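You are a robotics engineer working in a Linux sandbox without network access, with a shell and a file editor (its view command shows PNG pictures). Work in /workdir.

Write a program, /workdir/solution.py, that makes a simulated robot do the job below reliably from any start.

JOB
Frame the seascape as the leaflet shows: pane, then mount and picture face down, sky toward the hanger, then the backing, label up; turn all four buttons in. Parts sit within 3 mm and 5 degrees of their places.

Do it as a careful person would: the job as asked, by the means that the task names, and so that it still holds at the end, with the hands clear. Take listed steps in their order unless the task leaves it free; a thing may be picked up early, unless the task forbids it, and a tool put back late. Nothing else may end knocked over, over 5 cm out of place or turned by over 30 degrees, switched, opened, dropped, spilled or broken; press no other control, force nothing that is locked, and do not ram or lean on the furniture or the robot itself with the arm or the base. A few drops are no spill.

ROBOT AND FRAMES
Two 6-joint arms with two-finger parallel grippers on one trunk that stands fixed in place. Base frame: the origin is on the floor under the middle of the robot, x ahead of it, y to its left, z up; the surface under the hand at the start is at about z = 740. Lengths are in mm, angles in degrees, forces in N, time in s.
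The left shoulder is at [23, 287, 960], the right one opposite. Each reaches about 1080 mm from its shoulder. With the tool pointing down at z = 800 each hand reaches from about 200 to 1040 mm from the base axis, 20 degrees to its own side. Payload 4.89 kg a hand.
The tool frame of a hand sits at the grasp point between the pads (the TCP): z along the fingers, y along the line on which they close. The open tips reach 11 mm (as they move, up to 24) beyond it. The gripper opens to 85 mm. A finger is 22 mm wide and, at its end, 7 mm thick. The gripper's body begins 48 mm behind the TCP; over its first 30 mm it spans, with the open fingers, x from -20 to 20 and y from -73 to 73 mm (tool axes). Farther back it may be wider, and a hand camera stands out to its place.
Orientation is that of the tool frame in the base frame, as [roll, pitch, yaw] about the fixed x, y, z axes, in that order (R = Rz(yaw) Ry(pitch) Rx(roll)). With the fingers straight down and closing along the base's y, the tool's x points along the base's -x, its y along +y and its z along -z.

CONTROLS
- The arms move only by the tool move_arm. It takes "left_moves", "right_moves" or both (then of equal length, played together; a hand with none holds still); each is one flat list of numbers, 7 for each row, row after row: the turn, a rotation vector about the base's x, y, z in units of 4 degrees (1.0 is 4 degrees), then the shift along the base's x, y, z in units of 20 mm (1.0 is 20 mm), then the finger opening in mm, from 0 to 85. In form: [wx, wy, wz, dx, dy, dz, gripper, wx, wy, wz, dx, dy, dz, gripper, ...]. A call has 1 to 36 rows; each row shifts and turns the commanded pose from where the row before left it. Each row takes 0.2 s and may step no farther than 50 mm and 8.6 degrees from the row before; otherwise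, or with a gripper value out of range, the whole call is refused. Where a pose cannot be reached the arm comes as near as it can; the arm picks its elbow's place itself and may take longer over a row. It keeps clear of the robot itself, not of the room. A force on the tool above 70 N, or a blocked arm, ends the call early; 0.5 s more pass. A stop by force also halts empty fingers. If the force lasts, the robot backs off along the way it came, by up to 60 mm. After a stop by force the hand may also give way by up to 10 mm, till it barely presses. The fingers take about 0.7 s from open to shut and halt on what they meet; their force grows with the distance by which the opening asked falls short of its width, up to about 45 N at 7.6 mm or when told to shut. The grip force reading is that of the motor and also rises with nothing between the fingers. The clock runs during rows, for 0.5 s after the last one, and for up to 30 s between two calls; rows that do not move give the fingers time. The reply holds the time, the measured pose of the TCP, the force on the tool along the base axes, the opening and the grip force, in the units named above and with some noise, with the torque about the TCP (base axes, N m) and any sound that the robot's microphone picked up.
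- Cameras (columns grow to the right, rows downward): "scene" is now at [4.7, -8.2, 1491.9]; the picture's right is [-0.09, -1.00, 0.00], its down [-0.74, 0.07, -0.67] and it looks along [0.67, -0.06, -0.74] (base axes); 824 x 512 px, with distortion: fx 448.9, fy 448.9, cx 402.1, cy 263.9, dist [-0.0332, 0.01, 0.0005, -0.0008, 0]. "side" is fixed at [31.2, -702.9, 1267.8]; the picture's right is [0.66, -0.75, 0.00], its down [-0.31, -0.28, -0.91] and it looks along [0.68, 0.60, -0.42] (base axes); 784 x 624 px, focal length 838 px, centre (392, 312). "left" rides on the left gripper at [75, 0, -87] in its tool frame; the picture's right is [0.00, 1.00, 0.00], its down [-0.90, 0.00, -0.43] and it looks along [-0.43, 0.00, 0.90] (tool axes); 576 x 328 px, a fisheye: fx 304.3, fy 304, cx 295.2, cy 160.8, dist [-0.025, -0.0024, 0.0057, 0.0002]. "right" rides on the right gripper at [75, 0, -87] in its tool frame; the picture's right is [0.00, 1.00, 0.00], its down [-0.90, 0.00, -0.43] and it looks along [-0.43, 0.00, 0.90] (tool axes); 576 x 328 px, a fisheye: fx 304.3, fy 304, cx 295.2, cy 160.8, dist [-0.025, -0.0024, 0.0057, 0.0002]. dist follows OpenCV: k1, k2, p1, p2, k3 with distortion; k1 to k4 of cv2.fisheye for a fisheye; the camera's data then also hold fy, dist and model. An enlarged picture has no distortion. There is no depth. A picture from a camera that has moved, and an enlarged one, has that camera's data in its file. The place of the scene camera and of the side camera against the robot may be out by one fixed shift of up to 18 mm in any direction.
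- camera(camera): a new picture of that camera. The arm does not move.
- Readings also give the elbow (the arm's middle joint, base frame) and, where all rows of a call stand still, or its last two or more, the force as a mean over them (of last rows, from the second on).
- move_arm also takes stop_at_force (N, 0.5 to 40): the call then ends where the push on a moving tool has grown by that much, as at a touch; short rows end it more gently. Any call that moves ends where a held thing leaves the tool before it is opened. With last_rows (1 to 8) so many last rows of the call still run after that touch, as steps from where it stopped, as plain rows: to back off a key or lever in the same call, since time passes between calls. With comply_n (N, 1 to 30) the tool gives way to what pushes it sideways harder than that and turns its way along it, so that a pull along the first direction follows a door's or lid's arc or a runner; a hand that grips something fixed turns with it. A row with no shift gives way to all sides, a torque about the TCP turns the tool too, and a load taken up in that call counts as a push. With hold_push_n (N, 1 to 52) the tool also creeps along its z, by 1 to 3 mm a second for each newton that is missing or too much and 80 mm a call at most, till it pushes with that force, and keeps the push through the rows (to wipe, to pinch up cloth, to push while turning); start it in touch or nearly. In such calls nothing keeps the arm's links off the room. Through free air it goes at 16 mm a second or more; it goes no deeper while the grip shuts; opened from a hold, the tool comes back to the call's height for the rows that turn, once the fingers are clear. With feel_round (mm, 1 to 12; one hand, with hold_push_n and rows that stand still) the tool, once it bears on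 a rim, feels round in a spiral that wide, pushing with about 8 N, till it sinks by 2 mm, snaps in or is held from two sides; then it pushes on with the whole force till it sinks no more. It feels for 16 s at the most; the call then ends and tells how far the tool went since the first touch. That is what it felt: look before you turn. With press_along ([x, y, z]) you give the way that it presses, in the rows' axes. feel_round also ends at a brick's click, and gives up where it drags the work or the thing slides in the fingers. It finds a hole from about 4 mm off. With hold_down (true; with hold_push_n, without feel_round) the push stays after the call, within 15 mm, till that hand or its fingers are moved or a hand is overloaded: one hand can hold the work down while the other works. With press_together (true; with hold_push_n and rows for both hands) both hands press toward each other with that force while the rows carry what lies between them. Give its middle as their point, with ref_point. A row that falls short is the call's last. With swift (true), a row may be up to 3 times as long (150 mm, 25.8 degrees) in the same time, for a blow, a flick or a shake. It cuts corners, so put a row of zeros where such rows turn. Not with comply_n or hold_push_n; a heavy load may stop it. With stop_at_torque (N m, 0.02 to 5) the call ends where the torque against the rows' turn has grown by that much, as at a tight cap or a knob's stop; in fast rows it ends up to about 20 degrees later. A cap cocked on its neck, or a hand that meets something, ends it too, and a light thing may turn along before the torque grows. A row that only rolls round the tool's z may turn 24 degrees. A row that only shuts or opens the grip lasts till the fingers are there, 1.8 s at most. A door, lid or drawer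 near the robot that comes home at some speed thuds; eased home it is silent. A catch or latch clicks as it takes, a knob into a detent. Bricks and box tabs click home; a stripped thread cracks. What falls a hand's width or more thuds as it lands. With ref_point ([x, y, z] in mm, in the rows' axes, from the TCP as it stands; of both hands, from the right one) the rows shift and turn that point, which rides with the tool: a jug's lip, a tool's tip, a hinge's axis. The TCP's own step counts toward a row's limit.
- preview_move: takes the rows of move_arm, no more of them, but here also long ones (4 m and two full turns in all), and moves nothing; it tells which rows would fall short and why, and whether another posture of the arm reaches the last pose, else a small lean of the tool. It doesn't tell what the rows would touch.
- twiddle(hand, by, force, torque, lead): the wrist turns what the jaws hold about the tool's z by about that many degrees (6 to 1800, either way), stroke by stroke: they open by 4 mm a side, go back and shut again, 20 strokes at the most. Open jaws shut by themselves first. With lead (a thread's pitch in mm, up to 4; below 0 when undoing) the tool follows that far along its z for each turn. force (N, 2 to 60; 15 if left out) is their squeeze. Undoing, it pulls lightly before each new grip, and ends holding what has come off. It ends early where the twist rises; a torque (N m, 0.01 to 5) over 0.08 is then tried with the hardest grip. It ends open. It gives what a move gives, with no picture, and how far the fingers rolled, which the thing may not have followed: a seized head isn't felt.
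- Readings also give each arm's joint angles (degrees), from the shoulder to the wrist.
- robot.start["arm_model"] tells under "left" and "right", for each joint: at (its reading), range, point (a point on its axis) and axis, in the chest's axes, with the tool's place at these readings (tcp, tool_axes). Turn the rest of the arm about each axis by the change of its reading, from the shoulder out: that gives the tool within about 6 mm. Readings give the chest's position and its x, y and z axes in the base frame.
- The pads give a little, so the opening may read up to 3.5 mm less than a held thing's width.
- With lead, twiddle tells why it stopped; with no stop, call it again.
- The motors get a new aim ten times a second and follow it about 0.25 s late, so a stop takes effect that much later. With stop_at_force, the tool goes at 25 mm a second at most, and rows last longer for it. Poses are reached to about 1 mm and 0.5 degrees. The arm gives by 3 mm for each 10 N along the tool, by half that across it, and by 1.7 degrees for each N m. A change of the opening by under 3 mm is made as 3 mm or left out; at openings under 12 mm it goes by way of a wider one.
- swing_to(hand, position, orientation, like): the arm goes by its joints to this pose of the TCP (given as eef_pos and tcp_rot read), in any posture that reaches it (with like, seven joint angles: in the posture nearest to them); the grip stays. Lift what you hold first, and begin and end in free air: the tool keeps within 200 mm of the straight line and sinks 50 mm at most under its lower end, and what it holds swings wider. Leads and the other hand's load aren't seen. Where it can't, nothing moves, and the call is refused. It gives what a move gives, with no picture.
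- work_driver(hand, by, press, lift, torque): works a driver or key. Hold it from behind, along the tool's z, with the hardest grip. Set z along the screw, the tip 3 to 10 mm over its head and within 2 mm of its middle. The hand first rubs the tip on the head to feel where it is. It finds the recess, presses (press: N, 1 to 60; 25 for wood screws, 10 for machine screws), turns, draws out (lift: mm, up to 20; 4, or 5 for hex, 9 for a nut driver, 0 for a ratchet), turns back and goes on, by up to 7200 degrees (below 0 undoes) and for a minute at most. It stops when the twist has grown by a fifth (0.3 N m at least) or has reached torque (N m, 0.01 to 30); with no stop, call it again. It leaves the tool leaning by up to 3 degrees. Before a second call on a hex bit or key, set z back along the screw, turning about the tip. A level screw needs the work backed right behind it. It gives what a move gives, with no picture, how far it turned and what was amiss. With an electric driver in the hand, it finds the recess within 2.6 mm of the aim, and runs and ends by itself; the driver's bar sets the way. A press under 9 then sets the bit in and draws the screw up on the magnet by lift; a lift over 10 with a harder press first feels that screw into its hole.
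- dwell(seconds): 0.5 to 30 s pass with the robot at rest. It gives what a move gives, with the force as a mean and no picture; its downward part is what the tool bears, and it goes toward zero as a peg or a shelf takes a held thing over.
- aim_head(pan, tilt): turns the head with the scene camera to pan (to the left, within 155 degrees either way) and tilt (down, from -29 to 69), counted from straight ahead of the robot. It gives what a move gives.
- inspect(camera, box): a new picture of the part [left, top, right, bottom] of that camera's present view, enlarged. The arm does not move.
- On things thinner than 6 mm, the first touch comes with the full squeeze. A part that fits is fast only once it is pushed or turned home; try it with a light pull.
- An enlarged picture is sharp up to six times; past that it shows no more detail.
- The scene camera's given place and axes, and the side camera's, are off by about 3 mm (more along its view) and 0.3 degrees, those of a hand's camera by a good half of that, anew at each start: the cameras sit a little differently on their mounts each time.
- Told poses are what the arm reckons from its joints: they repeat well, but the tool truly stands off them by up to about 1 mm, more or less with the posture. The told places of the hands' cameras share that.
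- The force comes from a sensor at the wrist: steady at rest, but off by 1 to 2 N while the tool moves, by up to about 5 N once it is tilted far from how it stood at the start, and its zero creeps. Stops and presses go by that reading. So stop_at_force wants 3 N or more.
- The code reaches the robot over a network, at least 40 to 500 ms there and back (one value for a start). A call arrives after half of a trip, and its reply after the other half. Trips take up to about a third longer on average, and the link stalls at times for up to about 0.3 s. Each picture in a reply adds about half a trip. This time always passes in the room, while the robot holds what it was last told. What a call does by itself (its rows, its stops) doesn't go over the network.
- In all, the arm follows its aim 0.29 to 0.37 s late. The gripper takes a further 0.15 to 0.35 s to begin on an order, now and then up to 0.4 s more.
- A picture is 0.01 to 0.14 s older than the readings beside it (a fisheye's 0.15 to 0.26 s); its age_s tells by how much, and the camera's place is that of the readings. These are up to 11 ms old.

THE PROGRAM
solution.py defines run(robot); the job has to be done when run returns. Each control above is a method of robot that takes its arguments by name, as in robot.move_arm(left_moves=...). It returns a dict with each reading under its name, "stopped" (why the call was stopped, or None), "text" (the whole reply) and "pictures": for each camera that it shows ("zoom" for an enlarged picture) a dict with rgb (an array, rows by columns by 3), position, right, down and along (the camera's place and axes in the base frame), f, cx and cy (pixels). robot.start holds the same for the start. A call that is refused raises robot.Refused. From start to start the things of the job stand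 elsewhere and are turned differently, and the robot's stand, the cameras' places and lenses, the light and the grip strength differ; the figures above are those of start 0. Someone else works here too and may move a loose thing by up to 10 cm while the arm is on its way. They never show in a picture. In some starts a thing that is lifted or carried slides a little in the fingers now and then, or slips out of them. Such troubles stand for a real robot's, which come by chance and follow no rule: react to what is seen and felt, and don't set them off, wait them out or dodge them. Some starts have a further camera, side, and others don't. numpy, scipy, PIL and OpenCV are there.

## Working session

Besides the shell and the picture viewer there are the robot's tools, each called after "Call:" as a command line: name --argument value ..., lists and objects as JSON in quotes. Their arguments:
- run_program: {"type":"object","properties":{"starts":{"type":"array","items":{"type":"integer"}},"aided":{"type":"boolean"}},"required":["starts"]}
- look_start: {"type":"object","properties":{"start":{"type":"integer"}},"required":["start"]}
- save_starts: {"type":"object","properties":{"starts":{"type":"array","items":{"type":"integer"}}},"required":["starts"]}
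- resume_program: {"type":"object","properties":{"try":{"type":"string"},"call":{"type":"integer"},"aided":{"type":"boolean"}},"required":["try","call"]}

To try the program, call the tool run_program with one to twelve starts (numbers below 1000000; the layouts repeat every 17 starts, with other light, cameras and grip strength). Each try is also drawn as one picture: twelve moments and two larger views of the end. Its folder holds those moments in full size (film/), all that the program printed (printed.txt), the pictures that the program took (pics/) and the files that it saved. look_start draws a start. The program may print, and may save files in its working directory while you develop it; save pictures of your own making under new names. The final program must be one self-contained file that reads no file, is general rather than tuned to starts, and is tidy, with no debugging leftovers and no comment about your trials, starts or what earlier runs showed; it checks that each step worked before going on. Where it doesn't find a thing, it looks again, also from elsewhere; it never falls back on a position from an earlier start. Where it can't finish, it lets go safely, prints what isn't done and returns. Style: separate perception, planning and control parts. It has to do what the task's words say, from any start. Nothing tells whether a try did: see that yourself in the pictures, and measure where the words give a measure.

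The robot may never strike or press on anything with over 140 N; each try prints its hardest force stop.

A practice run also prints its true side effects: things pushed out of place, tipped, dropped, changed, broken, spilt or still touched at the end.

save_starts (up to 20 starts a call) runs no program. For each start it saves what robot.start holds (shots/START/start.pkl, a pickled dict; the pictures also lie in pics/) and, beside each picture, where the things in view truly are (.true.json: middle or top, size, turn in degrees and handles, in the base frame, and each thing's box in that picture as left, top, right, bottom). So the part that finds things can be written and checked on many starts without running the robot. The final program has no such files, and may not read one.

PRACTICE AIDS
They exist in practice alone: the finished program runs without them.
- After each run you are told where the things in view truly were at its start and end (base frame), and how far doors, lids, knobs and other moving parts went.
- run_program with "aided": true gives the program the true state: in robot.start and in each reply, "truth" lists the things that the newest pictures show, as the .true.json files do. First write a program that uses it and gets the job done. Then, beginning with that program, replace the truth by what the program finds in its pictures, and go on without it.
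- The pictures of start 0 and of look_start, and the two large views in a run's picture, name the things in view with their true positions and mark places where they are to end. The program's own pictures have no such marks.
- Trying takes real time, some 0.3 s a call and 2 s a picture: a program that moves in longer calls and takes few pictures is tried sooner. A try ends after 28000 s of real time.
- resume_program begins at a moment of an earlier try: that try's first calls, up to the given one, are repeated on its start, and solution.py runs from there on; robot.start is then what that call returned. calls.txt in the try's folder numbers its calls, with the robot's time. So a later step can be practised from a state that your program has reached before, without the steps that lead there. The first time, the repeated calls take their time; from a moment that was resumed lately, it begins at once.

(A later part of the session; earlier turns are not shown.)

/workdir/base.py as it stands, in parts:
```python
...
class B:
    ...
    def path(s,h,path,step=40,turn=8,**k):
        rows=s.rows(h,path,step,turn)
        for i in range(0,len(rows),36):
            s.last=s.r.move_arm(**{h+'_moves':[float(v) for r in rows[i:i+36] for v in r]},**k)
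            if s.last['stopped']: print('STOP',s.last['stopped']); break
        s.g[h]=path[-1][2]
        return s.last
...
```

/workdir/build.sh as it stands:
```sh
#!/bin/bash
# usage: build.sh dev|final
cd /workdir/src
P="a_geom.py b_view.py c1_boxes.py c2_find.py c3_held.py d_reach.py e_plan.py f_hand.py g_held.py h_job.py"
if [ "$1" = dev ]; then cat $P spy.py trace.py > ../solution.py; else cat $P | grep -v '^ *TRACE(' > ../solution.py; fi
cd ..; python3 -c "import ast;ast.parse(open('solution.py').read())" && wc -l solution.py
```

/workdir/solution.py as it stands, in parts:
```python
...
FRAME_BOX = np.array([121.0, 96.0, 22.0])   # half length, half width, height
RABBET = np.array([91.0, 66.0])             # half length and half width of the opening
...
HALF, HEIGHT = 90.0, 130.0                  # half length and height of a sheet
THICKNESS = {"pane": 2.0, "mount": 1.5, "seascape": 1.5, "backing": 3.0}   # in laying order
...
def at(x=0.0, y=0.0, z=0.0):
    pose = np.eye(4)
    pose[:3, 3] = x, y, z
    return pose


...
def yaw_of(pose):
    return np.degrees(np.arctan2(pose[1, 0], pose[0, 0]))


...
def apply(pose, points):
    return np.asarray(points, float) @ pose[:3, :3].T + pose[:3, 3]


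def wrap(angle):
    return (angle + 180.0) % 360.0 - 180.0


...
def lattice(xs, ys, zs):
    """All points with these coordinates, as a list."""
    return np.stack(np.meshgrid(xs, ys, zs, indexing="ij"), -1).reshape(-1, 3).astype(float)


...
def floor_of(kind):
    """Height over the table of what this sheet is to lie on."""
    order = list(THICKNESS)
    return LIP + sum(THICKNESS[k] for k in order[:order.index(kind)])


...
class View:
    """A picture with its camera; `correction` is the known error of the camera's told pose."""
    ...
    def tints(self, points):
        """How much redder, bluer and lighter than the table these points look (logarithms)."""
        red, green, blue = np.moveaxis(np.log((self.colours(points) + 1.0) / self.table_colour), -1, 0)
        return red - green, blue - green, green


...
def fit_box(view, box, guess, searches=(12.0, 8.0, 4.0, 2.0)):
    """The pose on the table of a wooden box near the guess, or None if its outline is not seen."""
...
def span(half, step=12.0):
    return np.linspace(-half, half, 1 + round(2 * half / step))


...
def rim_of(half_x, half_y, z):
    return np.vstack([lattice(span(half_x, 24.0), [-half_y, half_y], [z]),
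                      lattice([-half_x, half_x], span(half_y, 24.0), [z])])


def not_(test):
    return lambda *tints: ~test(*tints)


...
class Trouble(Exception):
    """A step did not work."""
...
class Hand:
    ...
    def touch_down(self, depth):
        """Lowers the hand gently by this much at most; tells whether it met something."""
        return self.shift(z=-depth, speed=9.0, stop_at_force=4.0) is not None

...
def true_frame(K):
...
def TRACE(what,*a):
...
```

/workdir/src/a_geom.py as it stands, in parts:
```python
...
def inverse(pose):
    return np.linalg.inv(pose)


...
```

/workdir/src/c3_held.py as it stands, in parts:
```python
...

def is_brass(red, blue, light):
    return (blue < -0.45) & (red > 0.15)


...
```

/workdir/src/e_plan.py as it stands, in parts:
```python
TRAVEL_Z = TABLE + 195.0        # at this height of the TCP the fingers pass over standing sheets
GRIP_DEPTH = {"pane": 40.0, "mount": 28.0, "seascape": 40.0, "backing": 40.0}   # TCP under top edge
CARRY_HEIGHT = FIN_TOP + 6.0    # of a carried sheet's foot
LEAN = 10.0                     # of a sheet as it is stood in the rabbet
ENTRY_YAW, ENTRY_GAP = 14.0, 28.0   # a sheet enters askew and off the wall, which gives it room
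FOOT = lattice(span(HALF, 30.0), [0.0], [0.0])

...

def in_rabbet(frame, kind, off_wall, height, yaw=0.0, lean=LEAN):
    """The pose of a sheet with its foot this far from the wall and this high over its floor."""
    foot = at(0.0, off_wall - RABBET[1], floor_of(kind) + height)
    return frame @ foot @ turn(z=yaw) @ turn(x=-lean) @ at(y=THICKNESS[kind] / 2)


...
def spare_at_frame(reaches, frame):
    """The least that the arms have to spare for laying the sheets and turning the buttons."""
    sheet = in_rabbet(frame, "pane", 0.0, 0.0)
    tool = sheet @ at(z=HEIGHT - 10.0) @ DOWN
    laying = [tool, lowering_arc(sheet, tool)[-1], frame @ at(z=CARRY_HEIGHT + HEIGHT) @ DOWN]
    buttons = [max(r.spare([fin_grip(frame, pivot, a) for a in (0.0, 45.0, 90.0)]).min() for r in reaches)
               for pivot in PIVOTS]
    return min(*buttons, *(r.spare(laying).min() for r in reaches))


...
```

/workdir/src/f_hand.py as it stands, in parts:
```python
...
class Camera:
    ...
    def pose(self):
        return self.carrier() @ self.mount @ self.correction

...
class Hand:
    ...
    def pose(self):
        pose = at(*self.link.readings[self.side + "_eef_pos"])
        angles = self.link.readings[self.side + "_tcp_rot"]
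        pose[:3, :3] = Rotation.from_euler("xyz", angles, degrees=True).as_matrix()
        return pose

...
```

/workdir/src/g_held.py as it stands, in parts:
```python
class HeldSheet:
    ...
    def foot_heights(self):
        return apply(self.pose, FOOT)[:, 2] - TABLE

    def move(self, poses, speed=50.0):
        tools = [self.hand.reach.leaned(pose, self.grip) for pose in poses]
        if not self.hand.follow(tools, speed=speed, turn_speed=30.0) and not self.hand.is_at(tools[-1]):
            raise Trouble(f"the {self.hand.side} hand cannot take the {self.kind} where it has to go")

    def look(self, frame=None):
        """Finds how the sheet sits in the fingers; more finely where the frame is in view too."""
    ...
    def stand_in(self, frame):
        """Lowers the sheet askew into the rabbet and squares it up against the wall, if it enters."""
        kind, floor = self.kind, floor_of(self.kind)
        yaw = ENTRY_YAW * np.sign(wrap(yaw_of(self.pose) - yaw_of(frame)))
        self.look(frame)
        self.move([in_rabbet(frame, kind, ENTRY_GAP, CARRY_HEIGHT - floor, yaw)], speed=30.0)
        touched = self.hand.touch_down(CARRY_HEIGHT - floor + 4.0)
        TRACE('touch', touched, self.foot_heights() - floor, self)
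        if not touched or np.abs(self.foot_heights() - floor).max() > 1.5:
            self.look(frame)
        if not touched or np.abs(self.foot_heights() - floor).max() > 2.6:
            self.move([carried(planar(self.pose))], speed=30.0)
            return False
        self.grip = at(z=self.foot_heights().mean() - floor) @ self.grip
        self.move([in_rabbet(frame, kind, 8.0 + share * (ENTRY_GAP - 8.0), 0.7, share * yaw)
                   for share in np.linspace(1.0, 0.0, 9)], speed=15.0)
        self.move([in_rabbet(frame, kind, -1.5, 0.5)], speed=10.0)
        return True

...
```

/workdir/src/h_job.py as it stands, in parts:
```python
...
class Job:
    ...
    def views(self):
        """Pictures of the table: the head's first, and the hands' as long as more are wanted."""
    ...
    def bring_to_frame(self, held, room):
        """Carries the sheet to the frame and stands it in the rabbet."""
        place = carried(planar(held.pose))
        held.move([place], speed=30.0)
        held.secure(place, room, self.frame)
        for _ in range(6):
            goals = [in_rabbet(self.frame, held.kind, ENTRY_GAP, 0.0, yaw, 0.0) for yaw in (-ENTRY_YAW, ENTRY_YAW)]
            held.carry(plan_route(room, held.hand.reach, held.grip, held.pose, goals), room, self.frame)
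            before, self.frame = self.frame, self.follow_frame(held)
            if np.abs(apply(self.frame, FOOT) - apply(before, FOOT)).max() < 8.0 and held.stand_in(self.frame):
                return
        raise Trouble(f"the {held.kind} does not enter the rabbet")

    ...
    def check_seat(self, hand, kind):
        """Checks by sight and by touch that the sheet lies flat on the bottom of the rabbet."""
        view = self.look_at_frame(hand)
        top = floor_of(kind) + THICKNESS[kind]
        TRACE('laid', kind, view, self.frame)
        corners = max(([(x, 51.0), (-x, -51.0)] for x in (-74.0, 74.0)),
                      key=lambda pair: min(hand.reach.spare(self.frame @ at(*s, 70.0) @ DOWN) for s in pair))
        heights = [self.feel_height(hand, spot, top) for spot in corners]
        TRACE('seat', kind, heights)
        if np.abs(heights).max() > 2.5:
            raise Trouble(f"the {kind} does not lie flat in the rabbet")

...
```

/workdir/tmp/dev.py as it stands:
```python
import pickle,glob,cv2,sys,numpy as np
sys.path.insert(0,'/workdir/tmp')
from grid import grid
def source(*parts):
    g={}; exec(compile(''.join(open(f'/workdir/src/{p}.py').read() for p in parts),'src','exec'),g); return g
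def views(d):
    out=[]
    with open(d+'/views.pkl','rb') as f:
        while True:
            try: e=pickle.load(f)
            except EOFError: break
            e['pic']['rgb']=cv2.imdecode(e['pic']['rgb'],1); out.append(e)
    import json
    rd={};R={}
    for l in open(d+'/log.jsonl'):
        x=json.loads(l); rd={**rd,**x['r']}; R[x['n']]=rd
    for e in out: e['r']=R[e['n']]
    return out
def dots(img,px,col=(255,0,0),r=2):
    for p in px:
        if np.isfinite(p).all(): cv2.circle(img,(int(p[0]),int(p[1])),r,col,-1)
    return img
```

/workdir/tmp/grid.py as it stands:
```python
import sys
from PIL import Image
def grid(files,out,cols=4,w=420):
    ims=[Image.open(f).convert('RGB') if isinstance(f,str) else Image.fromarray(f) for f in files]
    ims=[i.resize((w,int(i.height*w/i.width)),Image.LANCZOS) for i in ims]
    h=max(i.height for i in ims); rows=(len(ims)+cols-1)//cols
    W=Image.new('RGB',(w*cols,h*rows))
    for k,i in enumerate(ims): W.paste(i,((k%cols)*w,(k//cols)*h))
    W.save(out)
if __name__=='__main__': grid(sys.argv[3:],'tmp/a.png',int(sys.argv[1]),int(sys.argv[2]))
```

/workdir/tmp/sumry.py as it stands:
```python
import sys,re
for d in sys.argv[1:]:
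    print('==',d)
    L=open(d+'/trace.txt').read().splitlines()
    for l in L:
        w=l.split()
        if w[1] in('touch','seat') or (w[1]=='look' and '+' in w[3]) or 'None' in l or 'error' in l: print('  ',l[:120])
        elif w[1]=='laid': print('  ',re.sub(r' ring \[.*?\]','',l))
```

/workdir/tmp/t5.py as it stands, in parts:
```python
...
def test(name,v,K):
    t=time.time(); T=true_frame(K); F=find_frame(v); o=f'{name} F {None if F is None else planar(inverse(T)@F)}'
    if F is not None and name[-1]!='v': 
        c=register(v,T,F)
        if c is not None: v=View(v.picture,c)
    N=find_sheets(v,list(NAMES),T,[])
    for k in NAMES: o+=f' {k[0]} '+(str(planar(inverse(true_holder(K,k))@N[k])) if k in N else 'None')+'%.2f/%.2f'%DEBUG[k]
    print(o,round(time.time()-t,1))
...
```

```bash
cd /workdir && python3 - <<'E'
def sub(path, old, new, count=1):
    s=open(path).read(); assert old in s, (path, old); open(path,'w').write(s.replace(old,new,count))
sub('src/e_plan.py','''ENTRY_YAW, ENTRY_GAP = 14.0, 28.0   # a sheet enters askew and off the wall, which gives it room
''','''# A sheet enters askew, which gives it room; the pane less so, as its corners must meet the ledge.
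ENTRY_YAW = {"pane": 14.0, "mount": 20.0, "seascape": 20.0, "backing": 20.0}
''')
sub('src/e_plan.py','''def in_rabbet(frame, kind, off_wall, height, yaw=0.0, lean=LEAN):
    """The pose of a sheet with its foot this far from the wall and this high over its floor."""
    foot = at(0.0, off_wall - RABBET[1], floor_of(kind) + height)
''','''def in_rabbet(frame, kind, height=0.0, yaw=0.0, off_wall=7.0, lean=LEAN):
    """The pose of a sheet with its foot this high over its floor and this far from the wall."""
    foot = at(0.0, off_wall + HALF * abs(np.sin(np.radians(yaw))) - RABBET[1], floor_of(kind) + height)
''')
sub('src/e_plan.py','in_rabbet(frame, "pane", 0.0, 0.0)','in_rabbet(frame, "pane", off_wall=0.0)')
sub('src/g_held.py','''        yaw = ENTRY_YAW * np.sign(wrap(yaw_of(self.pose) - yaw_of(frame)))
        self.look(frame)
        self.move([in_rabbet(frame, kind, ENTRY_GAP, CARRY_HEIGHT - floor, yaw)], speed=30.0)
        touched = self.hand.touch_down(CARRY_HEIGHT - floor + 4.0)
''','''        yaw = ENTRY_YAW[kind] * np.sign(wrap(yaw_of(self.pose) - yaw_of(frame)))
        self.look(frame)
        self.move([in_rabbet(frame, kind, CARRY_HEIGHT - floor, yaw)], speed=30.0)
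        touched = self.hand.touch_down(CARRY_HEIGHT - floor + 7.0)
''')
sub('src/g_held.py','''        if not touched or np.abs(self.foot_heights() - floor).max() > 1.5:
            self.look(frame)
        if not touched or np.abs(self.foot_heights() - floor).max() > 2.6:
''','''        if not touched or self.foot_heights().max() > floor + 1.5:
            self.look(frame)
        if not touched or self.foot_heights().max() > floor + 2.6:
''')
sub('src/g_held.py','''        self.move([in_rabbet(frame, kind, 8.0 + share * (ENTRY_GAP - 8.0), 0.7, share * yaw)
                   for share in np.linspace(1.0, 0.0, 9)], speed=15.0)
        self.move([in_rabbet(frame, kind, -1.5, 0.5)], speed=10.0)
''','''        self.move([in_rabbet(frame, kind, 0.7, angle) for angle in np.linspace(yaw, 0.0, 11)], speed=15.0)
        self.move([in_rabbet(frame, kind, 0.5, off_wall=-1.5)], speed=10.0)
''')
sub('src/h_job.py','''            goals = [in_rabbet(self.frame, held.kind, ENTRY_GAP, 0.0, yaw, 0.0) for yaw in (-ENTRY_YAW, ENTRY_YAW)]
''','''            goals = [in_rabbet(self.frame, held.kind, yaw=way * ENTRY_YAW[held.kind], lean=0.0) for way in (-1, 1)]
''')
sub('src/c3_held.py','''def is_brass(''','''def looks_laid(view, frame, kind):
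    """Whether the rabbet shows the side of this sheet that has to be up."""
    top = floor_of(kind) + THICKNESS[kind]
    border, middle = rim_of(78.0, 54.0, top), lattice(span(20.0, 5.0), span(12.0, 4.0), [top])
    tests = {"pane": (not_(is_wood), not_(is_wood)), "mount": (is_white, not_(is_white)),
             "seascape": (is_white, is_white), "backing": (is_wood, is_white)}[kind]
    return all(test(*view.tints(apply(frame, patch))).mean() > 0.5 for test, patch in zip(tests, (border, middle)))


def is_brass(''')
sub('src/h_job.py','''        TRACE('laid', kind, view, self.frame)
''','''        TRACE('laid', kind, view, self.frame)
        if not looks_laid(view, self.frame, kind):
            raise Trouble(f"the {kind} does not show in the rabbet as it should")
''')
E
./build.sh dev && python3 - <<'E'
import sys; sys.path.insert(0,'/workdir/tmp')
import dev, glob, re
exec(open('/workdir/solution.py').read())
for d in sorted(glob.glob('/workdir/runs/012_*')):
    V={v['n']:v for v in dev.views(d)}; out=[]
    for l in open(d+'/trace.txt'):
        w=l.split()
        if w[1]=='laid':
            v=V[int(w[0][1:])]; view=View(v['pic']); F=fit_box(view,FRAME_BOX,true_frame(v['known'])); kind=w[2]
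            top = floor_of(kind) + THICKNESS[kind]
            border, middle = rim_of(78.0, 54.0, top), lattice(span(20.0, 5.0), span(12.0, 4.0), [top])
            tests = {"pane": (not_(is_wood), not_(is_wood)), "mount": (is_white, not_(is_white)),"seascape": (is_white, is_white), "backing": (is_wood, is_white)}[kind]
            out.append((kind,[round(float(t(*view.tints(apply(F,p))).mean()),2) for t,p in zip(tests,(border,middle))]))
    print(d[-8:],out)
E
```

```text
1347 solution.py
2_start0 [('pane', [1.0, 1.0]), ('mount', [1.0, 1.0]), ('seascape', [1.0, 0.9]), ('backing', [1.0, 0.98])]
_start12 [('pane', [1.0, 1.0]), ('mount', [1.0, 1.0]), ('seascape', [1.0, 0.9]), ('backing', [1.0, 1.0])]
_start19 [('pane', [1.0, 1.0]), ('mount', [1.0, 1.0]), ('seascape', [1.0, 0.9])]
_start29 [('pane', [1.0, 1.0]), ('mount', [1.0, 1.0]), ('seascape', [1.0, 0.89]), ('backing', [1.0, 0.97])]
2_start5 [('pane', [1.0, 1.0]), ('mount', [1.0, 1.0]), ('seascape', [1.0, 0.9]), ('backing', [1.0, 1.0])]
2_start9 [('pane', [1.0, 1.0]), ('mount', [1.0, 1.0]), ('seascape', [1.0, 0.9]), ('backing', [1.0, 0.98])]
```

Call:
run_program --starts '[19,35,37,38,40,41,42,44,45,47]' --aided true

```text
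start 19: the program ran to its end; ended at 593 s after 291 calls; force stops 0; side effects: none; picture: runs/013_start19/film.png
truly, at the start (base frame, mm): picture frame middle [762.0, 78.0, 753.0], turned 81.0 degrees; clear pane middle [735.0, -175.0, 813.0], turned -57.0 degrees; window mount middle [679.0, 408.0, 813.0], turned -97.0 degrees; seascape middle [903.0, -176.0, 813.0], turned -94.0 degrees; backing board middle [873.0, 419.0, 813.0], turned -96.0 degrees; slotted holder middle [677.0, 409.0, 753.0], turned -97.0 degrees; far left turn button middle [670.0, 50.0, 766.0], turned to 0.0 degrees (shut 0.0, open 90.0); slotted holder middle [734.0, -176.0, 753.0], turned -57.0 degrees; far right turn button middle [684.0, 134.0, 766.0], turned to 0.0 degrees (shut 0.0, open 90.0); slotted holder middle [873.0, 419.0, 753.0], turned -96.0 degrees; near right turn button middle [834.0, 110.0, 766.0], turned to 0.0 degrees (shut 0.0, open 90.0); near left turn button middle [820.0, 26.0, 766.0], turned to 0.0 degrees (shut 0.0, open 90.0)
truly, at the end (base frame, mm): picture frame middle [761.0, 79.0, 753.0], turned 81.0 degrees; clear pane middle [750.0, 81.0, 754.0], turned 81.0 degrees; window mount middle [750.0, 81.0, 755.0], turned 81.0 degrees; seascape middle [750.0, 80.0, 757.0], turned 81.0 degrees; backing board middle [750.0, 81.0, 760.0], turned 81.0 degrees
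truly, parts that move: far left turn button turns from 0 (shut) to 90 (open) degrees: 0 at the start, 0 to 90 on the way, 90 at the end; far right turn button turns from 0 (shut) to 90 (open) degrees: 0 at the start, 0 to 90 on the way, 90 at the end; near right turn button turns from 0 (shut) to 90 (open) degrees: 0 at the start, 0 to 90 on the way, 90 at the end; near left turn button turns from 0 (shut) to 90 (open) degrees: 0 at the start, 0 to 90 on the way, 90 at the end
The seascape is framed.

start 35: the program ran to its end; ended at 574 s after 277 calls; force stops 0; side effects: none; picture: runs/013_start35/film.png
truly, at the start (base frame, mm): picture frame middle [743.0, 36.0, 753.0], turned 20.0 degrees; clear pane middle [649.0, -234.0, 813.0], turned -79.0 degrees; window mount middle [662.0, 301.0, 813.0], turned -59.0 degrees; seascape middle [830.0, -241.0, 813.0], turned -103.0 degrees; backing board middle [901.0, 354.0, 813.0], turned -127.0 degrees; slotted holder middle [647.0, -235.0, 753.0], turned -79.0 degrees; near left turn button middle [725.0, -40.0, 766.0], turned to 0.0 degrees (shut 0.0, open 90.0); slotted holder middle [660.0, 300.0, 753.0], turned -59.0 degrees; slotted holder middle [828.0, -241.0, 753.0], turned -103.0 degrees; far left turn button middle [673.0, 103.0, 766.0], turned to 0.0 degrees (shut 0.0, open 90.0); near right turn button middle [805.0, -11.0, 766.0], turned to 0.0 degrees (shut 0.0, open 90.0); far right turn button middle [753.0, 132.0, 766.0], turned to 0.0 degrees (shut 0.0, open 90.0)
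truly, at the end (base frame, mm): picture frame middle [742.0, 39.0, 753.0], turned 20.0 degrees; clear pane middle [738.0, 48.0, 754.0], turned 20.0 degrees; window mount middle [738.0, 48.0, 755.0], turned 20.0 degrees; seascape middle [739.0, 48.0, 757.0], turned 20.0 degrees; backing board middle [738.0, 48.0, 760.0], turned 20.0 degrees
truly, parts that move: near left turn button turns from 0 (shut) to 90 (open) degrees: 0 at the start, 0 to 90 on the way, 90 at the end; far left turn button turns from 0 (shut) to 90 (open) degrees: 0 at the start, 0 to 90 on the way, 90 at the end; near right turn button turns from 0 (shut) to 90 (open) degrees: 0 at the start, 0 to 90 on the way, 90 at the end; far right turn button turns from 0 (shut) to 90 (open) degrees: 0 at the start, 0 to 90 on the way, 90 at the end
The seascape is framed.

start 37: the program ran to its end; ended at 629 s after 298 calls; force stops 0; side effects: none; picture: runs/013_start37/film.png
truly, at the start (base frame, mm): picture frame middle [714.0, 36.0, 753.0], turned 95.0 degrees; clear pane middle [674.0, -215.0, 813.0], turned -84.0 degrees; window mount middle [776.0, 370.0, 813.0], turned -118.0 degrees; seascape middle [895.0, -258.0, 813.0], turned -92.0 degrees; backing board middle [890.0, 357.0, 813.0], turned -81.0 degrees; slotted holder middle [774.0, 371.0, 753.0], turned -118.0 degrees; slotted holder middle [672.0, -215.0, 753.0], turned -84.0 degrees; slotted holder middle [890.0, 357.0, 753.0], turned -81.0 degrees; far left turn button middle [631.0, -13.0, 766.0], turned to 0.0 degrees (shut 0.0, open 90.0); far right turn button middle [624.0, 72.0, 766.0], turned to 0.0 degrees (shut 0.0, open 90.0); near left turn button middle [782.0, -1.0, 766.0], turned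 to 0.0 degrees (shut 0.0, open 90.0); near right turn button middle [775.0, 84.0, 766.0], turned to 0.0 degrees (shut 0.0, open 90.0); slotted holder middle [893.0, -258.0, 753.0], turned -92.0 degrees
truly, at the end (base frame, mm): picture frame middle [711.0, 37.0, 753.0], turned 95.0 degrees; clear pane middle [700.0, 37.0, 754.0], turned 95.0 degrees; window mount middle [700.0, 36.0, 755.0], turned 95.0 degrees; seascape middle [701.0, 37.0, 757.0], turned 95.0 degrees; backing board middle [701.0, 36.0, 760.0], turned 95.0 degrees
truly, parts that move: far left turn button turns from 0 (shut) to 90 (open) degrees: 0 at the start, 0 to 90 on the way, 90 at the end; far right turn button turns from 0 (shut) to 90 (open) degrees: 0 at the start, 0 to 90 on the way, 90 at the end; near left turn button turns from 0 (shut) to 90 (open) degrees: 0 at the start, 0 to 90 on the way, 90 at the end; near right turn button turns from 0 (shut) to 90 (open) degrees: 0 at the start, 0 to 90 on the way, 90 at the end
The seascape is framed.

start 38: the program ran to its end; ended at 626 s after 262 calls; force stops 0; side effects: none; picture: runs/013_start38/film.png
truly, at the start (base frame, mm): picture frame middle [763.0, -51.0, 753.0], turned -78.0 degrees; clear pane middle [697.0, -377.0, 813.0], turned -101.0 degrees; window mount middle [666.0, 260.0, 813.0], turned -73.0 degrees; seascape middle [898.0, -303.0, 813.0], turned -110.0 degrees; backing board middle [805.0, 270.0, 813.0], turned -86.0 degrees; slotted holder middle [664.0, 259.0, 753.0], turned -73.0 degrees; slotted holder middle [696.0, -377.0, 753.0], turned -101.0 degrees; near left turn button middle [690.0, -24.0, 766.0], turned to 0.0 degrees (shut 0.0, open 90.0); near right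 turn button middle [708.0, -107.0, 766.0], turned to 0.0 degrees (shut 0.0, open 90.0); slotted holder middle [806.0, 270.0, 753.0], turned -86.0 degrees; far left turn button middle [839.0, 9.0, 766.0], turned to 0.0 degrees (shut 0.0, open 90.0); slotted holder middle [896.0, -303.0, 753.0], turned -110.0 degrees; far right turn button middle [857.0, -75.0, 766.0], turned to 0.0 degrees (shut 0.0, open 90.0)
truly, at the end (base frame, mm): picture frame middle [766.0, -51.0, 753.0], turned -78.0 degrees; clear pane middle [777.0, -49.0, 754.0], turned -78.0 degrees; window mount middle [777.0, -48.0, 755.0], turned -78.0 degrees; seascape middle [777.0, -48.0, 757.0], turned -78.0 degrees; backing board middle [777.0, -49.0, 760.0], turned -78.0 degrees
truly, parts that move: near left turn button turns from 0 (shut) to 90 (open) degrees: 0 at the start, 0 to 90 on the way, 90 at the end; near right turn button turns from 0 (shut) to 90 (open) degrees: 0 at the start, 0 to 90 on the way, 90 at the end; far left turn button turns from 0 (shut) to 90 (open) degrees: 0 at the start, 0 to 90 on the way, 90 at the end; far right turn button turns from 0 (shut) to 90 (open) degrees: 0 at the start, 0 to 90 on the way, 90 at the end
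The seascape is framed.

start 40: the program ran to its end; ended at 605 s after 289 calls; force stops 0; side effects: none; picture: runs/013_start40/film.png
truly, at the start (base frame, mm): picture frame middle [779.0, -7.0, 753.0], turned 119.0 degrees; clear pane middle [740.0, -274.0, 813.0], turned -65.0 degrees; window mount middle [788.0, 334.0, 813.0], turned -64.0 degrees; seascape middle [906.0, -311.0, 813.0], turned -122.0 degrees; backing board middle [948.0, 284.0, 813.0], turned -76.0 degrees; slotted holder middle [738.0, -275.0, 753.0], turned -65.0 degrees; far left turn button middle [724.0, -86.0, 766.0], turned to 0.0 degrees (shut 0.0, open 90.0); far right turn button middle [683.0, -11.0, 766.0], turned to 0.0 degrees (shut 0.0, open 90.0); slotted holder middle [786.0, 333.0, 753.0], turned -64.0 degrees; slotted holder middle [904.0, -310.0, 753.0], turned -122.0 degrees; near left turn button middle [857.0, -13.0, 766.0], turned to 0.0 degrees (shut 0.0, open 90.0); near right turn button middle [816.0, 62.0, 766.0], turned to 0.0 degrees (shut 0.0, open 90.0)
truly, at the end (base frame, mm): picture frame middle [773.0, -8.0, 753.0], turned 118.0 degrees; clear pane middle [764.0, -13.0, 754.0], turned 118.0 degrees; window mount middle [763.0, -14.0, 755.0], turned 118.0 degrees; seascape middle [763.0, -13.0, 757.0], turned 118.0 degrees; backing board middle [764.0, -14.0, 760.0], turned 118.0 degrees
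truly, parts that move: far left turn button turns from 0 (shut) to 90 (open) degrees: 0 at the start, 0 to 90 on the way, 90 at the end; far right turn button turns from 0 (shut) to 90 (open) degrees: 0 at the start, 0 to 90 on the way, 90 at the end; near left turn button turns from 0 (shut) to 90 (open) degrees: 0 at the start, 0 to 90 on the way, 90 at the end; near right turn button turns from 0 (shut) to 90 (open) degrees: 0 at the start, 0 to 90 on the way, 90 at the end
The seascape is framed.

start 41: the program ran to its end; ended at 648 s after 280 calls; force stops 0; side effects: none; picture: runs/013_start41/film.png
truly, at the start (base frame, mm): picture frame middle [724.0, -63.0, 753.0], turned 151.0 degrees; clear pane middle [620.0, -352.0, 813.0], turned -99.0 degrees; window mount middle [654.0, 214.0, 813.0], turned -106.0 degrees; seascape middle [827.0, -374.0, 813.0], turned -114.0 degrees; backing board middle [795.0, 213.0, 813.0], turned -99.0 degrees; slotted holder middle [652.0, 215.0, 753.0], turned -106.0 degrees; slotted holder middle [618.0, -352.0, 753.0], turned -99.0 degrees; near right turn button middle [718.0, 15.0, 766.0], turned to 0.0 degrees (shut 0.0, open 90.0); slotted holder middle [795.0, 213.0, 753.0], turned -99.0 degrees; far right turn button middle [645.0, -118.0, 766.0], turned to 0.0 degrees (shut 0.0, open 90.0); far left turn button middle [720.0, -159.0, 766.0], turned to 0.0 degrees (shut 0.0, open 90.0); near left turn button middle [793.0, -26.0, 766.0], turned to 0.0 degrees (shut 0.0, open 90.0); slotted holder middle [825.0, -373.0, 753.0], turned -114.0 degrees
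truly, at the end (base frame, mm): picture frame middle [718.0, -59.0, 753.0], turned 151.0 degrees; clear pane middle [713.0, -68.0, 754.0], turned 151.0 degrees; window mount middle [713.0, -68.0, 755.0], turned 151.0 degrees; seascape middle [713.0, -67.0, 757.0], turned 151.0 degrees; backing board middle [712.0, -67.0, 760.0], turned 151.0 degrees; slotted holder middle [618.0, -352.0, 753.0], turned -99.0 degrees
truly, parts that move: near right turn button turns from 0 (shut) to 90 (open) degrees: 0 at the start, 0 to 90 on the way, 90 at the end; far right turn button turns from 0 (shut) to 90 (open) degrees: 0 at the start, 0 to 90 on the way, 90 at the end; far left turn button turns from 0 (shut) to 90 (open) degrees: 0 at the start, 0 to 90 on the way, 90 at the end; near left turn button turns from 0 (shut) to 90 (open) degrees: 0 at the start, 0 to 90 on the way, 90 at the end
The seascape is framed.

start 42: the program ran to its end; ended at 566 s after 294 calls; force stops 0; side effects: none; picture: runs/013_start42/film.png
truly, at the start (base frame, mm): picture frame middle [710.0, -11.0, 753.0], turned 91.0 degrees; clear pane middle [585.0, -323.0, 813.0], turned -112.0 degrees; window mount middle [665.0, 282.0, 813.0], turned -116.0 degrees; seascape middle [829.0, -309.0, 813.0], turned -119.0 degrees; backing board middle [794.0, 311.0, 813.0], turned -105.0 degrees; slotted holder middle [584.0, -322.0, 753.0], turned -112.0 degrees; slotted holder middle [827.0, -308.0, 753.0], turned -119.0 degrees; far left turn button middle [625.0, -55.0, 766.0], turned to 0.0 degrees (shut 0.0, open 90.0); near left turn button middle [777.0, -52.0, 766.0], turned to 0.0 degrees (shut 0.0, open 90.0)
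truly, at the end (base frame, mm): picture frame middle [707.0, -10.0, 753.0], turned 91.0 degrees; clear pane middle [696.0, -10.0, 754.0], turned 91.0 degrees; window mount middle [696.0, -11.0, 755.0], turned 91.0 degrees; seascape middle [696.0, -10.0, 757.0], turned 91.0 degrees; backing board middle [696.0, -11.0, 760.0], turned 91.0 degrees
truly, parts that move: far left turn button turns from 0 (shut) to 90 (open) degrees: 0 at the start, 0 to 90 on the way, 90 at the end; near left turn button turns from 0 (shut) to 90 (open) degrees: 0 at the start, 0 to 90 on the way, 90 at the end; near right turn button turns from 0 (shut) to 90 (open) degrees: 0 at the start, 0 to 90 on the way, 90 at the end; far right turn button turns from 0 (shut) to 90 (open) degrees: 0 at the start, 0 to 90 on the way, 90 at the end
The seascape is framed.

start 44: the program ran to its end; ended at 581 s after 271 calls; force stops 0; side effects: none; picture: runs/013_start44/film.png
truly, at the start (base frame, mm): picture frame middle [686.0, 116.0, 753.0], turned -175.0 degrees; clear pane middle [596.0, -106.0, 813.0], turned -100.0 degrees; window mount middle [573.0, 363.0, 813.0], turned -79.0 degrees; seascape middle [737.0, -196.0, 813.0], turned -117.0 degrees; backing board middle [704.0, 339.0, 813.0], turned -81.0 degrees; slotted holder middle [704.0, 339.0, 753.0], turned -81.0 degrees; slotted holder middle [572.0, 363.0, 753.0], turned -79.0 degrees; near right turn button middle [638.0, 177.0, 766.0], turned to 0.0 degrees (shut 0.0, open 90.0); near left turn button middle [723.0, 184.0, 766.0], turned to 0.0 degrees (shut 0.0, open 90.0); slotted holder middle [595.0, -106.0, 753.0], turned -100.0 degrees; slotted holder middle [735.0, -195.0, 753.0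], turned -117.0 degrees; far right turn button middle [651.0, 26.0, 766.0], turned to 0.0 degrees (shut 0.0, open 90.0); far left turn button middle [736.0, 33.0, 766.0], turned to 0.0 degrees (shut 0.0, open 90.0)
truly, at the end (base frame, mm): picture frame middle [685.0, 100.0, 753.0], turned -175.0 degrees; clear pane middle [686.0, 89.0, 754.0], turned -175.0 degrees; window mount middle [685.0, 88.0, 755.0], turned -175.0 degrees; seascape middle [686.0, 89.0, 757.0], turned -175.0 degrees; backing board middle [685.0, 89.0, 760.0], turned -175.0 degrees; slotted holder middle [571.0, 363.0, 753.0], turned -79.0 degrees
truly, parts that move: near right turn button turns from 0 (shut) to 90 (open) degrees: 0 at the start, 0 to 90 on the way, 90 at the end; near left turn button turns from 0 (shut) to 90 (open) degrees: 0 at the start, 0 to 90 on the way, 90 at the end; far right turn button turns from 0 (shut) to 90 (open) degrees: 0 at the start, 0 to 90 on the way, 90 at the end; far left turn button turns from 0 (shut) to 90 (open) degrees: 0 at the start, 0 to 90 on the way, 90 at the end
The seascape is framed.

start 45: the program ran to its end; ended at 543 s after 272 calls; force stops 0; side effects: none; picture: runs/013_start45/film.png
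truly, at the start (base frame, mm): picture frame middle [698.0, 39.0, 753.0], turned 165.0 degrees; clear pane middle [572.0, -223.0, 813.0], turned -99.0 degrees; window mount middle [641.0, 378.0, 813.0], turned -52.0 degrees; seascape middle [728.0, -249.0, 813.0], turned -99.0 degrees; backing board middle [800.0, 371.0, 813.0], turned -104.0 degrees; slotted holder middle [727.0, -249.0, 753.0], turned -99.0 degrees; slotted holder middle [639.0, 376.0, 753.0], turned -52.0 degrees; slotted holder middle [571.0, -223.0, 753.0], turned -99.0 degrees; far left turn button middle [716.0, -55.0, 766.0], turned to 0.0 degrees (shut 0.0, open 90.0); far right turn button middle [634.0, -33.0, 766.0], turned to 0.0 degrees (shut 0.0, open 90.0); near right turn button middle [675.0, 114.0, 766.0], turned to 0.0 degrees (shut 0.0, open 90.0); slotted holder middle [800.0, 371.0, 753.0], turned -104.0 degrees; near left turn button middle [757.0, 91.0, 766.0], turned to 0.0 degrees (shut 0.0, open 90.0); leaflet middle [1012.0, -31.0, 873.0], turned -86.0 degrees
truly, at the end (base frame, mm): picture frame middle [696.0, 33.0, 753.0], turned 165.0 degrees; clear pane middle [694.0, 23.0, 754.0], turned 165.0 degrees; window mount middle [692.0, 23.0, 755.0], turned 165.0 degrees; seascape middle [694.0, 23.0, 757.0], turned 165.0 degrees; backing board middle [692.0, 23.0, 760.0], turned 165.0 degrees; slotted holder middle [640.0, 377.0, 753.0], turned -52.0 degrees
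truly, parts that move: far left turn button turns from 0 (shut) to 90 (open) degrees: 0 at the start, 0 to 90 on the way, 90 at the end; far right turn button turns from 0 (shut) to 90 (open) degrees: 0 at the start, 0 to 90 on the way, 90 at the end; near right turn button turns from 0 (shut) to 90 (open) degrees: 0 at the start, 0 to 90 on the way, 90 at the end; near left turn button turns from 0 (shut) to 90 (open) degrees: 0 at the start, 0 to 90 on the way, 90 at the end
The seascape is framed.

start 47: the program ran to its end; ended at 551 s after 263 calls; force stops 0; side effects: none; picture: runs/013_start47/film.png
truly, at the start (base frame, mm): picture frame middle [676.0, -70.0, 753.0], turned -14.0 degrees; clear pane middle [590.0, -325.0, 813.0], turned -72.0 degrees; window mount middle [598.0, 219.0, 813.0], turned -113.0 degrees; seascape middle [734.0, -313.0, 813.0], turned -66.0 degrees; backing board middle [710.0, 284.0, 813.0], turned -90.0 degrees; slotted holder middle [588.0, -325.0, 753.0], turned -72.0 degrees; slotted holder middle [732.0, -314.0, 753.0], turned -66.0 degrees; slotted holder middle [596.0, 219.0, 753.0], turned -113.0 degrees; slotted holder middle [710.0, 284.0, 753.0], turned -90.0 degrees; near left turn button middle [618.0, -123.0, 766.0], turned to 0.0 degrees (shut 0.0, open 90.0); near right turn button middle [701.0, -144.0, 766.0], turned to 0.0 degrees (shut 0.0, open 90.0); far left turn button middle [656.0, 24.0, 766.0], turned to 0.0 degrees (shut 0.0, open 90.0); far right turn button middle [738.0, 3.0, 766.0], turned to 0.0 degrees (shut 0.0, open 90.0)
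truly, at the end (base frame, mm): picture frame middle [677.0, -65.0, 753.0], turned -14.0 degrees; clear pane middle [679.0, -55.0, 754.0], turned -14.0 degrees; window mount middle [680.0, -54.0, 755.0], turned -14.0 degrees; seascape middle [680.0, -54.0, 757.0], turned -14.0 degrees; backing board middle [680.0, -55.0, 760.0], turned -14.0 degrees
truly, parts that move: near left turn button turns from 0 (shut) to 90 (open) degrees: 0 at the start, 0 to 90 on the way, 90 at the end; near right turn button turns from 0 (shut) to 90 (open) degrees: 0 at the start, 0 to 90 on the way, 90 at the end; far left turn button turns from 0 (shut) to 90 (open) degrees: 0 at the start, 0 to 90 on the way, 90 at the end; far right turn button turns from 0 (shut) to 90 (open) degrees: 0 at the start, 0 to 90 on the way, 90 at the end
The seascape is framed.
```

```bash
cd /workdir && cat tmp/trace.py; python3 tmp/trace.py runs/013_start* | cut -c1-150; python3 tmp/sumry.py runs/013_start* | grep -E "touch|==|None|error" | awk '/==/{printf "\n%s ",$2;next}{printf "%s ",$4=="True"?$5" "$6:$0}'; echo;  python3 tmp/sumry.py runs/013_start* | grep -E "seat|==" | awk '/==/{printf "\n%s ",$2;next}{printf "%s %s ",$4,$5}'
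```

```text
import json,sys,numpy as np
from scipy.spatial.transform import Rotation as Rot
for d in sys.argv[1:]:
    print('==',d); pk={}; loc0={}
    for l in open(d+'/log.jsonl'):
        e=json.loads(l); r=e['r']
        for x in r.get('truth',[]):
            n=x['name']
            if n not in('picture frame','clear pane','window mount','seascape','backing board'): continue
            held=None
            for h in('left','right'):
                if h+'_eef_pos' in r and r[h+'_finger_gap']<4 and n!='picture frame':
                    R=Rot.from_euler('xyz',r[h+'_tcp_rot'],degrees=True).as_matrix(); loc=R.T@(np.array(x['centre'])-r[h+'_eef_pos'])
                    if np.linalg.norm(loc-[0,0,45])<60 and x['tilt']>60: held=h,loc
            if held:
                if n in loc0 and np.linalg.norm(held[1]-loc0[n])>2.6: print('  ',e['n'],r['time'],e['tag'],n,'slid',loc0[n].round(),'->',held[1].round(),x['foot_top_z'],'gap',r[held[0]+'_finger_gap'])
                if n not in loc0 or np.linalg.norm(held[1]-loc0[n])>2.6: loc0[n]=held[1]
            elif n in pk and np.linalg.norm(np.subtract(x['centre'],pk[n]))>6 and (n=='picture frame' or n not in loc0): print('  ',e['n'],r.get('time'),e['tag'],n,'moved',pk[n],x['centre'],x['yaw'])
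            pk[n]=x['centre']
        if r.get('stopped') and 'as much as was asked' not in r['stopped']: print('  ',e['n'],e['tag'],r['stopped'][:100])
== runs/013_start19
   47 92.5 look clear pane slid [ 1. -0. 25.] -> [ 0.  1. 28.] [778.0, 908.0] gap 2.0
== runs/013_start35
== runs/013_start37
   31 67.2 holder clear pane slid [ 1. -0. 26.] -> [ 1. -0. 31.] [775.0, 905.0] gap 2.1
   55 110.7 look clear pane slid [ 1. -0. 31.] -> [ 1.  0. 35.] [777.0, 908.0] gap 2.1
   114 235.6 look window mount slid [ 1. -0. 37.] -> [-0. -1. 40.] [784.0, 914.0] gap 0.9
   163 344.5 look seascape slid [-1. -0. 26.] -> [-1. -0. 31.] [775.0, 907.0] gap 2.1
== runs/013_start38
== runs/013_start40
== runs/013_start41
   100 229.4 look window mount slid [ 1.  0. 37.] -> [ 1. -0. 43.] [776.0, 906.0] gap 1.1
   215 491.2 look backing board slid [ 1.  0. 25.] -> [ 0. -0. 29.] [758.0, 887.0] gap 2.8
== runs/013_start42
   209 403.3 look backing board slid [-2. -0. 25.] -> [-2.  0. 29.] [778.0, 909.0] gap 2.7
== runs/013_start44
   182 396.0 look picture frame moved [687.0, 110.0, 753.0] [686.0, 103.0, 753.0] -175.0
   182 396.0 look backing board slid [-1. -0. 26.] -> [ 9. -0. 60.] [747.0, 879.0] gap 2.9
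   187 405.2 look backing board slid [ 9. -0. 60.] -> [ 0.  0. 27.] [740.0, 870.0] gap 2.9
== runs/013_start45
== runs/013_start47

runs/013_start19 [-0.4 -0.7] [1.1 0.4] [-0.1 -0.5] [0.1 0.4] 
runs/013_start35 [-0.7 -0.1] [-0.2 -0.2] [-0.5 0.5] [-0.3 -1.3] 
runs/013_start37 [-2.3 -1.6] [-0.4 -0.1] [-0.5 -1.5] [0.8 1.1] 
runs/013_start38 [0.3 0.7] [-0.1 0.2] [-0.1 0.2] [0.0 0.4] 
runs/013_start40 [0.1 -0.5] [-0.5 -0.8] [-3.3 -3.7] [2.8 2.8] 
runs/013_start41 [-0.6 -0.3] [-1.0 -0.3] [-1.3 -1.0] [3.9 4.3] 
runs/013_start42 [0.5 -0.4] [-0.2 0.4] [-2.6 -1.7] [1.1 1.4] 
runs/013_start44 [0.3 0.6] [1.0 0.4] [0.9 -0.1] [-0.7 -0.4] 
runs/013_start45 [-0.1 0.2] [-0.3 0.0] [-0.1 0.2] [-0.3 -0.3] 
runs/013_start47 [-0.3 0.3] [0.5 0.5] [-0.9 -2.1] [0.8 0.5] 

runs/013_start19 [-0.6 -0.6] [-1.3 -1.0] [0.1 0.0] [-1.1 -0.8] 
runs/013_start35 [-1.2 -0.8] [0.4 0.3] [-0.7 -0.9] [0.5 0.3] 
runs/013_start37 [-0.7 -0.6] [-0.5 -0.7] [-0.4 -0.5] [-0.4 -0.4] 
runs/013_start38 [-0.4 -0.2] [0.0 -0.2] [0.2 0.2] [0.2 0.0] 
runs/013_start40 [-0.1 -0.2] [-1.0 -1.0] [0.2 0.3] [-0.9 -1.0] 
runs/013_start41 [-1.5 -1.5] [-0.5 -0.2] [-1.1 -1.2] [0.0 -0.1] 
runs/013_start42 [0.0 -0.2] [-0.4 -0.3] [0.3 0.3] [0.1 0.0] 
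runs/013_start44 [-0.6 -0.6] [-0.4 -0.4] [-0.1 -0.1] [-0.4 -0.3] 
runs/013_start45 [-1.0 -0.8] [-0.3 -0.3] [-0.7 -0.6] [0.0 -0.2] 
runs/013_start47 [-0.8 -1.0] [-1.0 -1.3] [-0.5 -0.5] [-1.0 -1.1] 
```

```bash
cd /workdir && grep -E "^#(1[7-9][0-9]) " runs/013_start44/trace.txt | cut -c1-120; echo; grep -E "^#(1[5-6][0-9]|2[01][0-9]|22[0-9]) " runs/013_start40/trace.txt | grep -vE "laid|seat|survey" | cut -c1-120; echo; grep -E "^#(21[0-9]) " runs/013_start41/trace.txt | cut -c1-120; python3 - <<'E'
import json,glob,numpy as np
for d in sorted(glob.glob('runs/013_*')):
    mx=[]
    for l in open(d+'/log.jsonl'):
        e=json.loads(l); r=e['r']
        if 'left_force' in r and e['tag'] not in('buttons',):
            f=max(np.linalg.norm(r['left_force']),np.linalg.norm(r['right_force']))
            mx.append((round(f,1),e['n'],e['tag']))
    print(d[-7:],sorted(mx)[-4:])
E
```

```text
#171 survey backing 1.00[1 2 -3]
#174 holder backing [-0.5 -0.0 -0.2]
#179 look backing scene face 0.73 [1.0 -1.5 0.5] sc 0.88 true [0.3 0.3 -0.4] gap 2.9
#181 look backing scene face 0.74 [1.0 -1.5 0.5] sc 0.89 true [0.5 0.2 -0.8] gap 2.9
#183 look backing scene face 0.73 [-7.8 -36.0 -0.2] sc 0.83 true [-8.5 -0.0 -35.3] gap 2.9
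#189 look backing scene face 0.73 [1.0 -3.5 0.2] sc 0.87 true [0.5 0.3 -2.5] gap 2.9
#191 look backing scene face 0.72 [1.0 -3.5 0.5] sc 0.86 true [0.6 0.3 -2.4] gap 2.9
#193 look backing scene face 0.68 [1.5 -3.5 0.2] sc 0.86 true [0.4 -0.2 -2.7] gap 2.9
#195 look backing scene face 0.62 [1.0 -3.0 0.2] sc 0.88 true [0.2 0.4 -2.2] gap 2.9
#197 look backing scene face 0.52 [0.5 -3.0 0.0] sc 0.83 true [0.4 -0.7 -2.4] gap 2.9
#199 look backing right face 0.66 [0.5 -3.0 0.0] sc 0.87 true [0.8 0.1 -2.5] gap 2.9

#150 look seascape scene face 0.72 [0.0 1.0 0.0] sc 0.86 true [-0.6 0.2 -0.1] gap 1.9
#152 look seascape scene face 0.68 [0.0 0.0 0.0] sc 0.85 true [-0.4 0.6 0.6] gap 1.9
#154 look seascape left face 0.68 [-2.0 0.0 0.0] sc 0.82 true [-0.5 0.0 -0.2] gap 1.9
#156 look seascape left face 0.86 [-1.0 0.5 0.0] sc 0.78 true [-0.7 -0.0 -0.3] gap 1.9
#158 look seascape left face 0.87 [-0.5 1.0 0.0] sc 0.77 true [-0.1 0.2 0.4] gap 1.9
#160 look seascape left face 0.71 [-0.5 0.5 -0.2] sc 0.77 true [-0.1 0.3 0.4] gap 1.9
#162 look seascape left face 0.66 [-1.0 1.0 0.0] sc 0.76 true [-0.1 -0.9 0.5] gap 1.9
#163 frame right [-0.2 0.2 -0.1]
#164 look seascape left+ face 0.66 [5.5 -3.5 -0.2] sc 0.67 true [0.7 -0.2 0.5] gap 1.9
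#166 touch seascape True [-3.3 -3.7]
#201 look backing scene face 0.81 [1.0 -0.0 0.5] sc 0.84 true [0.4 -0.1 0.5] gap 2.8
#203 look backing scene face 0.79 [0.5 0.5 0.5] sc 0.84 true [-0.1 0.4 0.4] gap 2.8
#205 look backing scene face 0.78 [0.5 -0.0 0.5] sc 0.85 true [0.0 -0.1 0.5] gap 2.8
#207 look backing scene face 0.77 [1.0 -0.0 0.5] sc 0.84 true [0.2 0.2 0.2] gap 2.8
#209 look backing scene face 0.64 [0.5 0.5 0.5] sc 0.87 true [-0.1 -0.8 0.5] gap 2.8
#211 look backing right face 0.75 [2.0 -1.0 0.0] sc 0.91 true [0.7 -0.7 -0.2] gap 2.8
#213 look backing right face 0.89 [1.5 -0.5 0.0] sc 0.89 true [0.5 -0.4 0.1] gap 2.8
#215 look backing right face 0.82 [1.5 -0.5 0.0] sc 0.88 true [0.6 0.2 0.0] gap 2.8
#217 look backing right face 0.67 [1.0 0.0 0.0] sc 0.90 true [0.8 0.4 0.4] gap 2.8
#219 look backing right face 0.64 [1.0 -0.5 0.0] sc 0.87 true [0.7 -0.7 0.3] gap 2.8
#220 frame left [0.2 -0.5 -0.1]
#221 look backing right+ face 0.64 [-0.5 -1.0 0.0] sc 0.88 true [1.4 -0.0 0.3] gap 2.8
#223 touch backing True [2.8 2.8]
#224 look backing right+ face 0.71 [0.0 -3.0 0.0] sc 0.87 true [0.9 0.1 -1.8] gap 2.8

#211 look backing right face 0.85 [0.0 1.0 0.2] sc 0.91 true [-0.5 -0.7 0.3] gap 2.8
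#212 frame left [-0.6 0.2 -0.0]
#213 look backing right+ face 0.85 [1.5 -1.0 0.2] sc 0.87 true [-0.6 0.3 0.3] gap 2.8
#215 touch backing True [3.9 4.3]
#216 look backing right+ face 0.91 [1.5 -4.5 0.0] sc 0.86 true [-0.4 -0.4 -4.2] gap 2.8
start19 [(np.float64(2.2), 235, 'touch'), (np.float64(2.4), 169, 'touch'), (np.float64(2.4), 220, 'look'), (np.float64(2.7), 136, 'survey')]
start35 [(np.float64(2.3), 60, 'touch'), (np.float64(2.3), 133, 'look'), (np.float64(2.4), 56, 'touch'), (np.float64(2.4), 126, 'survey')]
start37 [(np.float64(2.8), 126, 'touch'), (np.float64(2.8), 127, 'touch'), (np.float64(2.9), 121, 'touch'), (np.float64(2.9), 125, 'touch')]
start38 [(np.float64(3.7), 154, 'touch'), (np.float64(3.8), 148, 'look'), (np.float64(3.8), 150, 'touch'), (np.float64(3.8), 151, 'touch')]
start40 [(np.float64(2.5), 194, 'holder'), (np.float64(2.5), 206, 'look'), (np.float64(2.5), 225, 'look'), (np.float64(2.5), 230, 'look')]
start41 [(np.float64(2.7), 192, 'look'), (np.float64(2.7), 194, 'look'), (np.float64(2.7), 202, 'look'), (np.float64(3.1), 115, 'touch')]
start42 [(np.float64(3.4), 148, 'look'), (np.float64(3.5), 27, 'holder'), (np.float64(3.5), 30, 'holder'), (np.float64(3.5), 36, 'look')]
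start44 [(np.float64(2.4), 158, 'touch'), (np.float64(2.6), 105, 'touch'), (np.float64(2.6), 156, 'touch'), (np.float64(3.0), 152, 'touch')]
start45 [(np.float64(4.0), 43, 'look'), (np.float64(4.1), 25, 'survey'), (np.float64(4.1), 33, 'look'), (np.float64(4.1), 53, 'touch')]
start47 [(np.float64(3.4), 153, 'touch'), (np.float64(3.4), 154, 'touch'), (np.float64(3.5), 151, 'touch'), (np.float64(4.3), 150, 'touch')]
```

```bash
cd /workdir && cat > tmp/replay.py <<'E'
"""replays a logged try against the present sources (valid while the calls stay the same)"""
import json,pickle,sys,cv2,numpy as np
sys.path.insert(0,'/workdir/tmp')
import dev
class End(BaseException): pass
class Fake:
    class Refused(Exception): pass
    def __init__(s,d):
        s.L=[json.loads(l) for l in open(d+'/log.jsonl')]; s.V={v['n']:v for v in dev.views(d)}; s.n=0
        s.start=dict(s.L[0]['r']); s.start['arm_model']=pickle.load(open('/workdir/shots/0/start.pkl','rb'))['arm_model']; s.K={}
    def __getattr__(s,name):
        def f(**k):
            s.n+=1
            if s.n>=len(s.L) or s.L[s.n]['call']!=name: raise End(f'diverged at {s.n}')
            r=dict(s.L[s.n]['r'])
            if s.n in s.V: v=s.V[s.n]; r['pictures']={v['kind']:v['pic']}; s.K=v['known']
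            return r
        return f
def load():
    g=dev.source(*'a_geom b_view c1_boxes c2_find c3_held d_reach e_plan f_hand g_held h_job spy'.split())
    g['TRACE']=lambda *a:None
    return g
E
cat > tmp/t9.py <<'E'
import sys,pickle; sys.path.insert(0,'/workdir/tmp')
from replay import *
g=load(); globals().update({k:v for k,v in g.items() if not k.startswith('__')})
out=[]
for d in sys.argv[2:]:
    R=Fake(d); orig=g['HeldSheet'].look; cu=g['Camera'].close_up; last=[None]
    def close_up(s,*a): v=cu(s,*a); last[0]=(s.name,v); return v
    def look(s,frame=None):
        u=s.hand.pose@inverse(s.meant); orig(s,frame)
        if frame is not None: out.append(dict(d=d,n=R.n,kind=s.kind,cam=last[0][0],pic=last[0][1].picture,pose=last[0][1].pose,told=last[0][1].told,frame=frame,u=u,K=R.K))
    g['HeldSheet'].look=look; g['Camera'].close_up=close_up
    try: g['run'](R)
    except End as e: print(d,e)
    g['HeldSheet'].look=orig; g['Camera'].close_up=cu
pickle.dump(out,open(sys.argv[1],'wb'))
E
time (python3 tmp/t9.py tmp/plusA.pkl runs/013_start{19,35,37,38,40} & python3 tmp/t9.py tmp/plusB.pkl runs/013_start{41,42,44,45,47}; wait)
```

```text
The seascape is framed.
The seascape is framed.
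The seascape is framed.
The seascape is framed.
The seascape is framed.
The seascape is framed.
The seascape is framed.
The seascape is framed.
The seascape is framed.
The seascape is framed.
real	7m4.749s
user	13m22.740s
sys	0m4.134s
```

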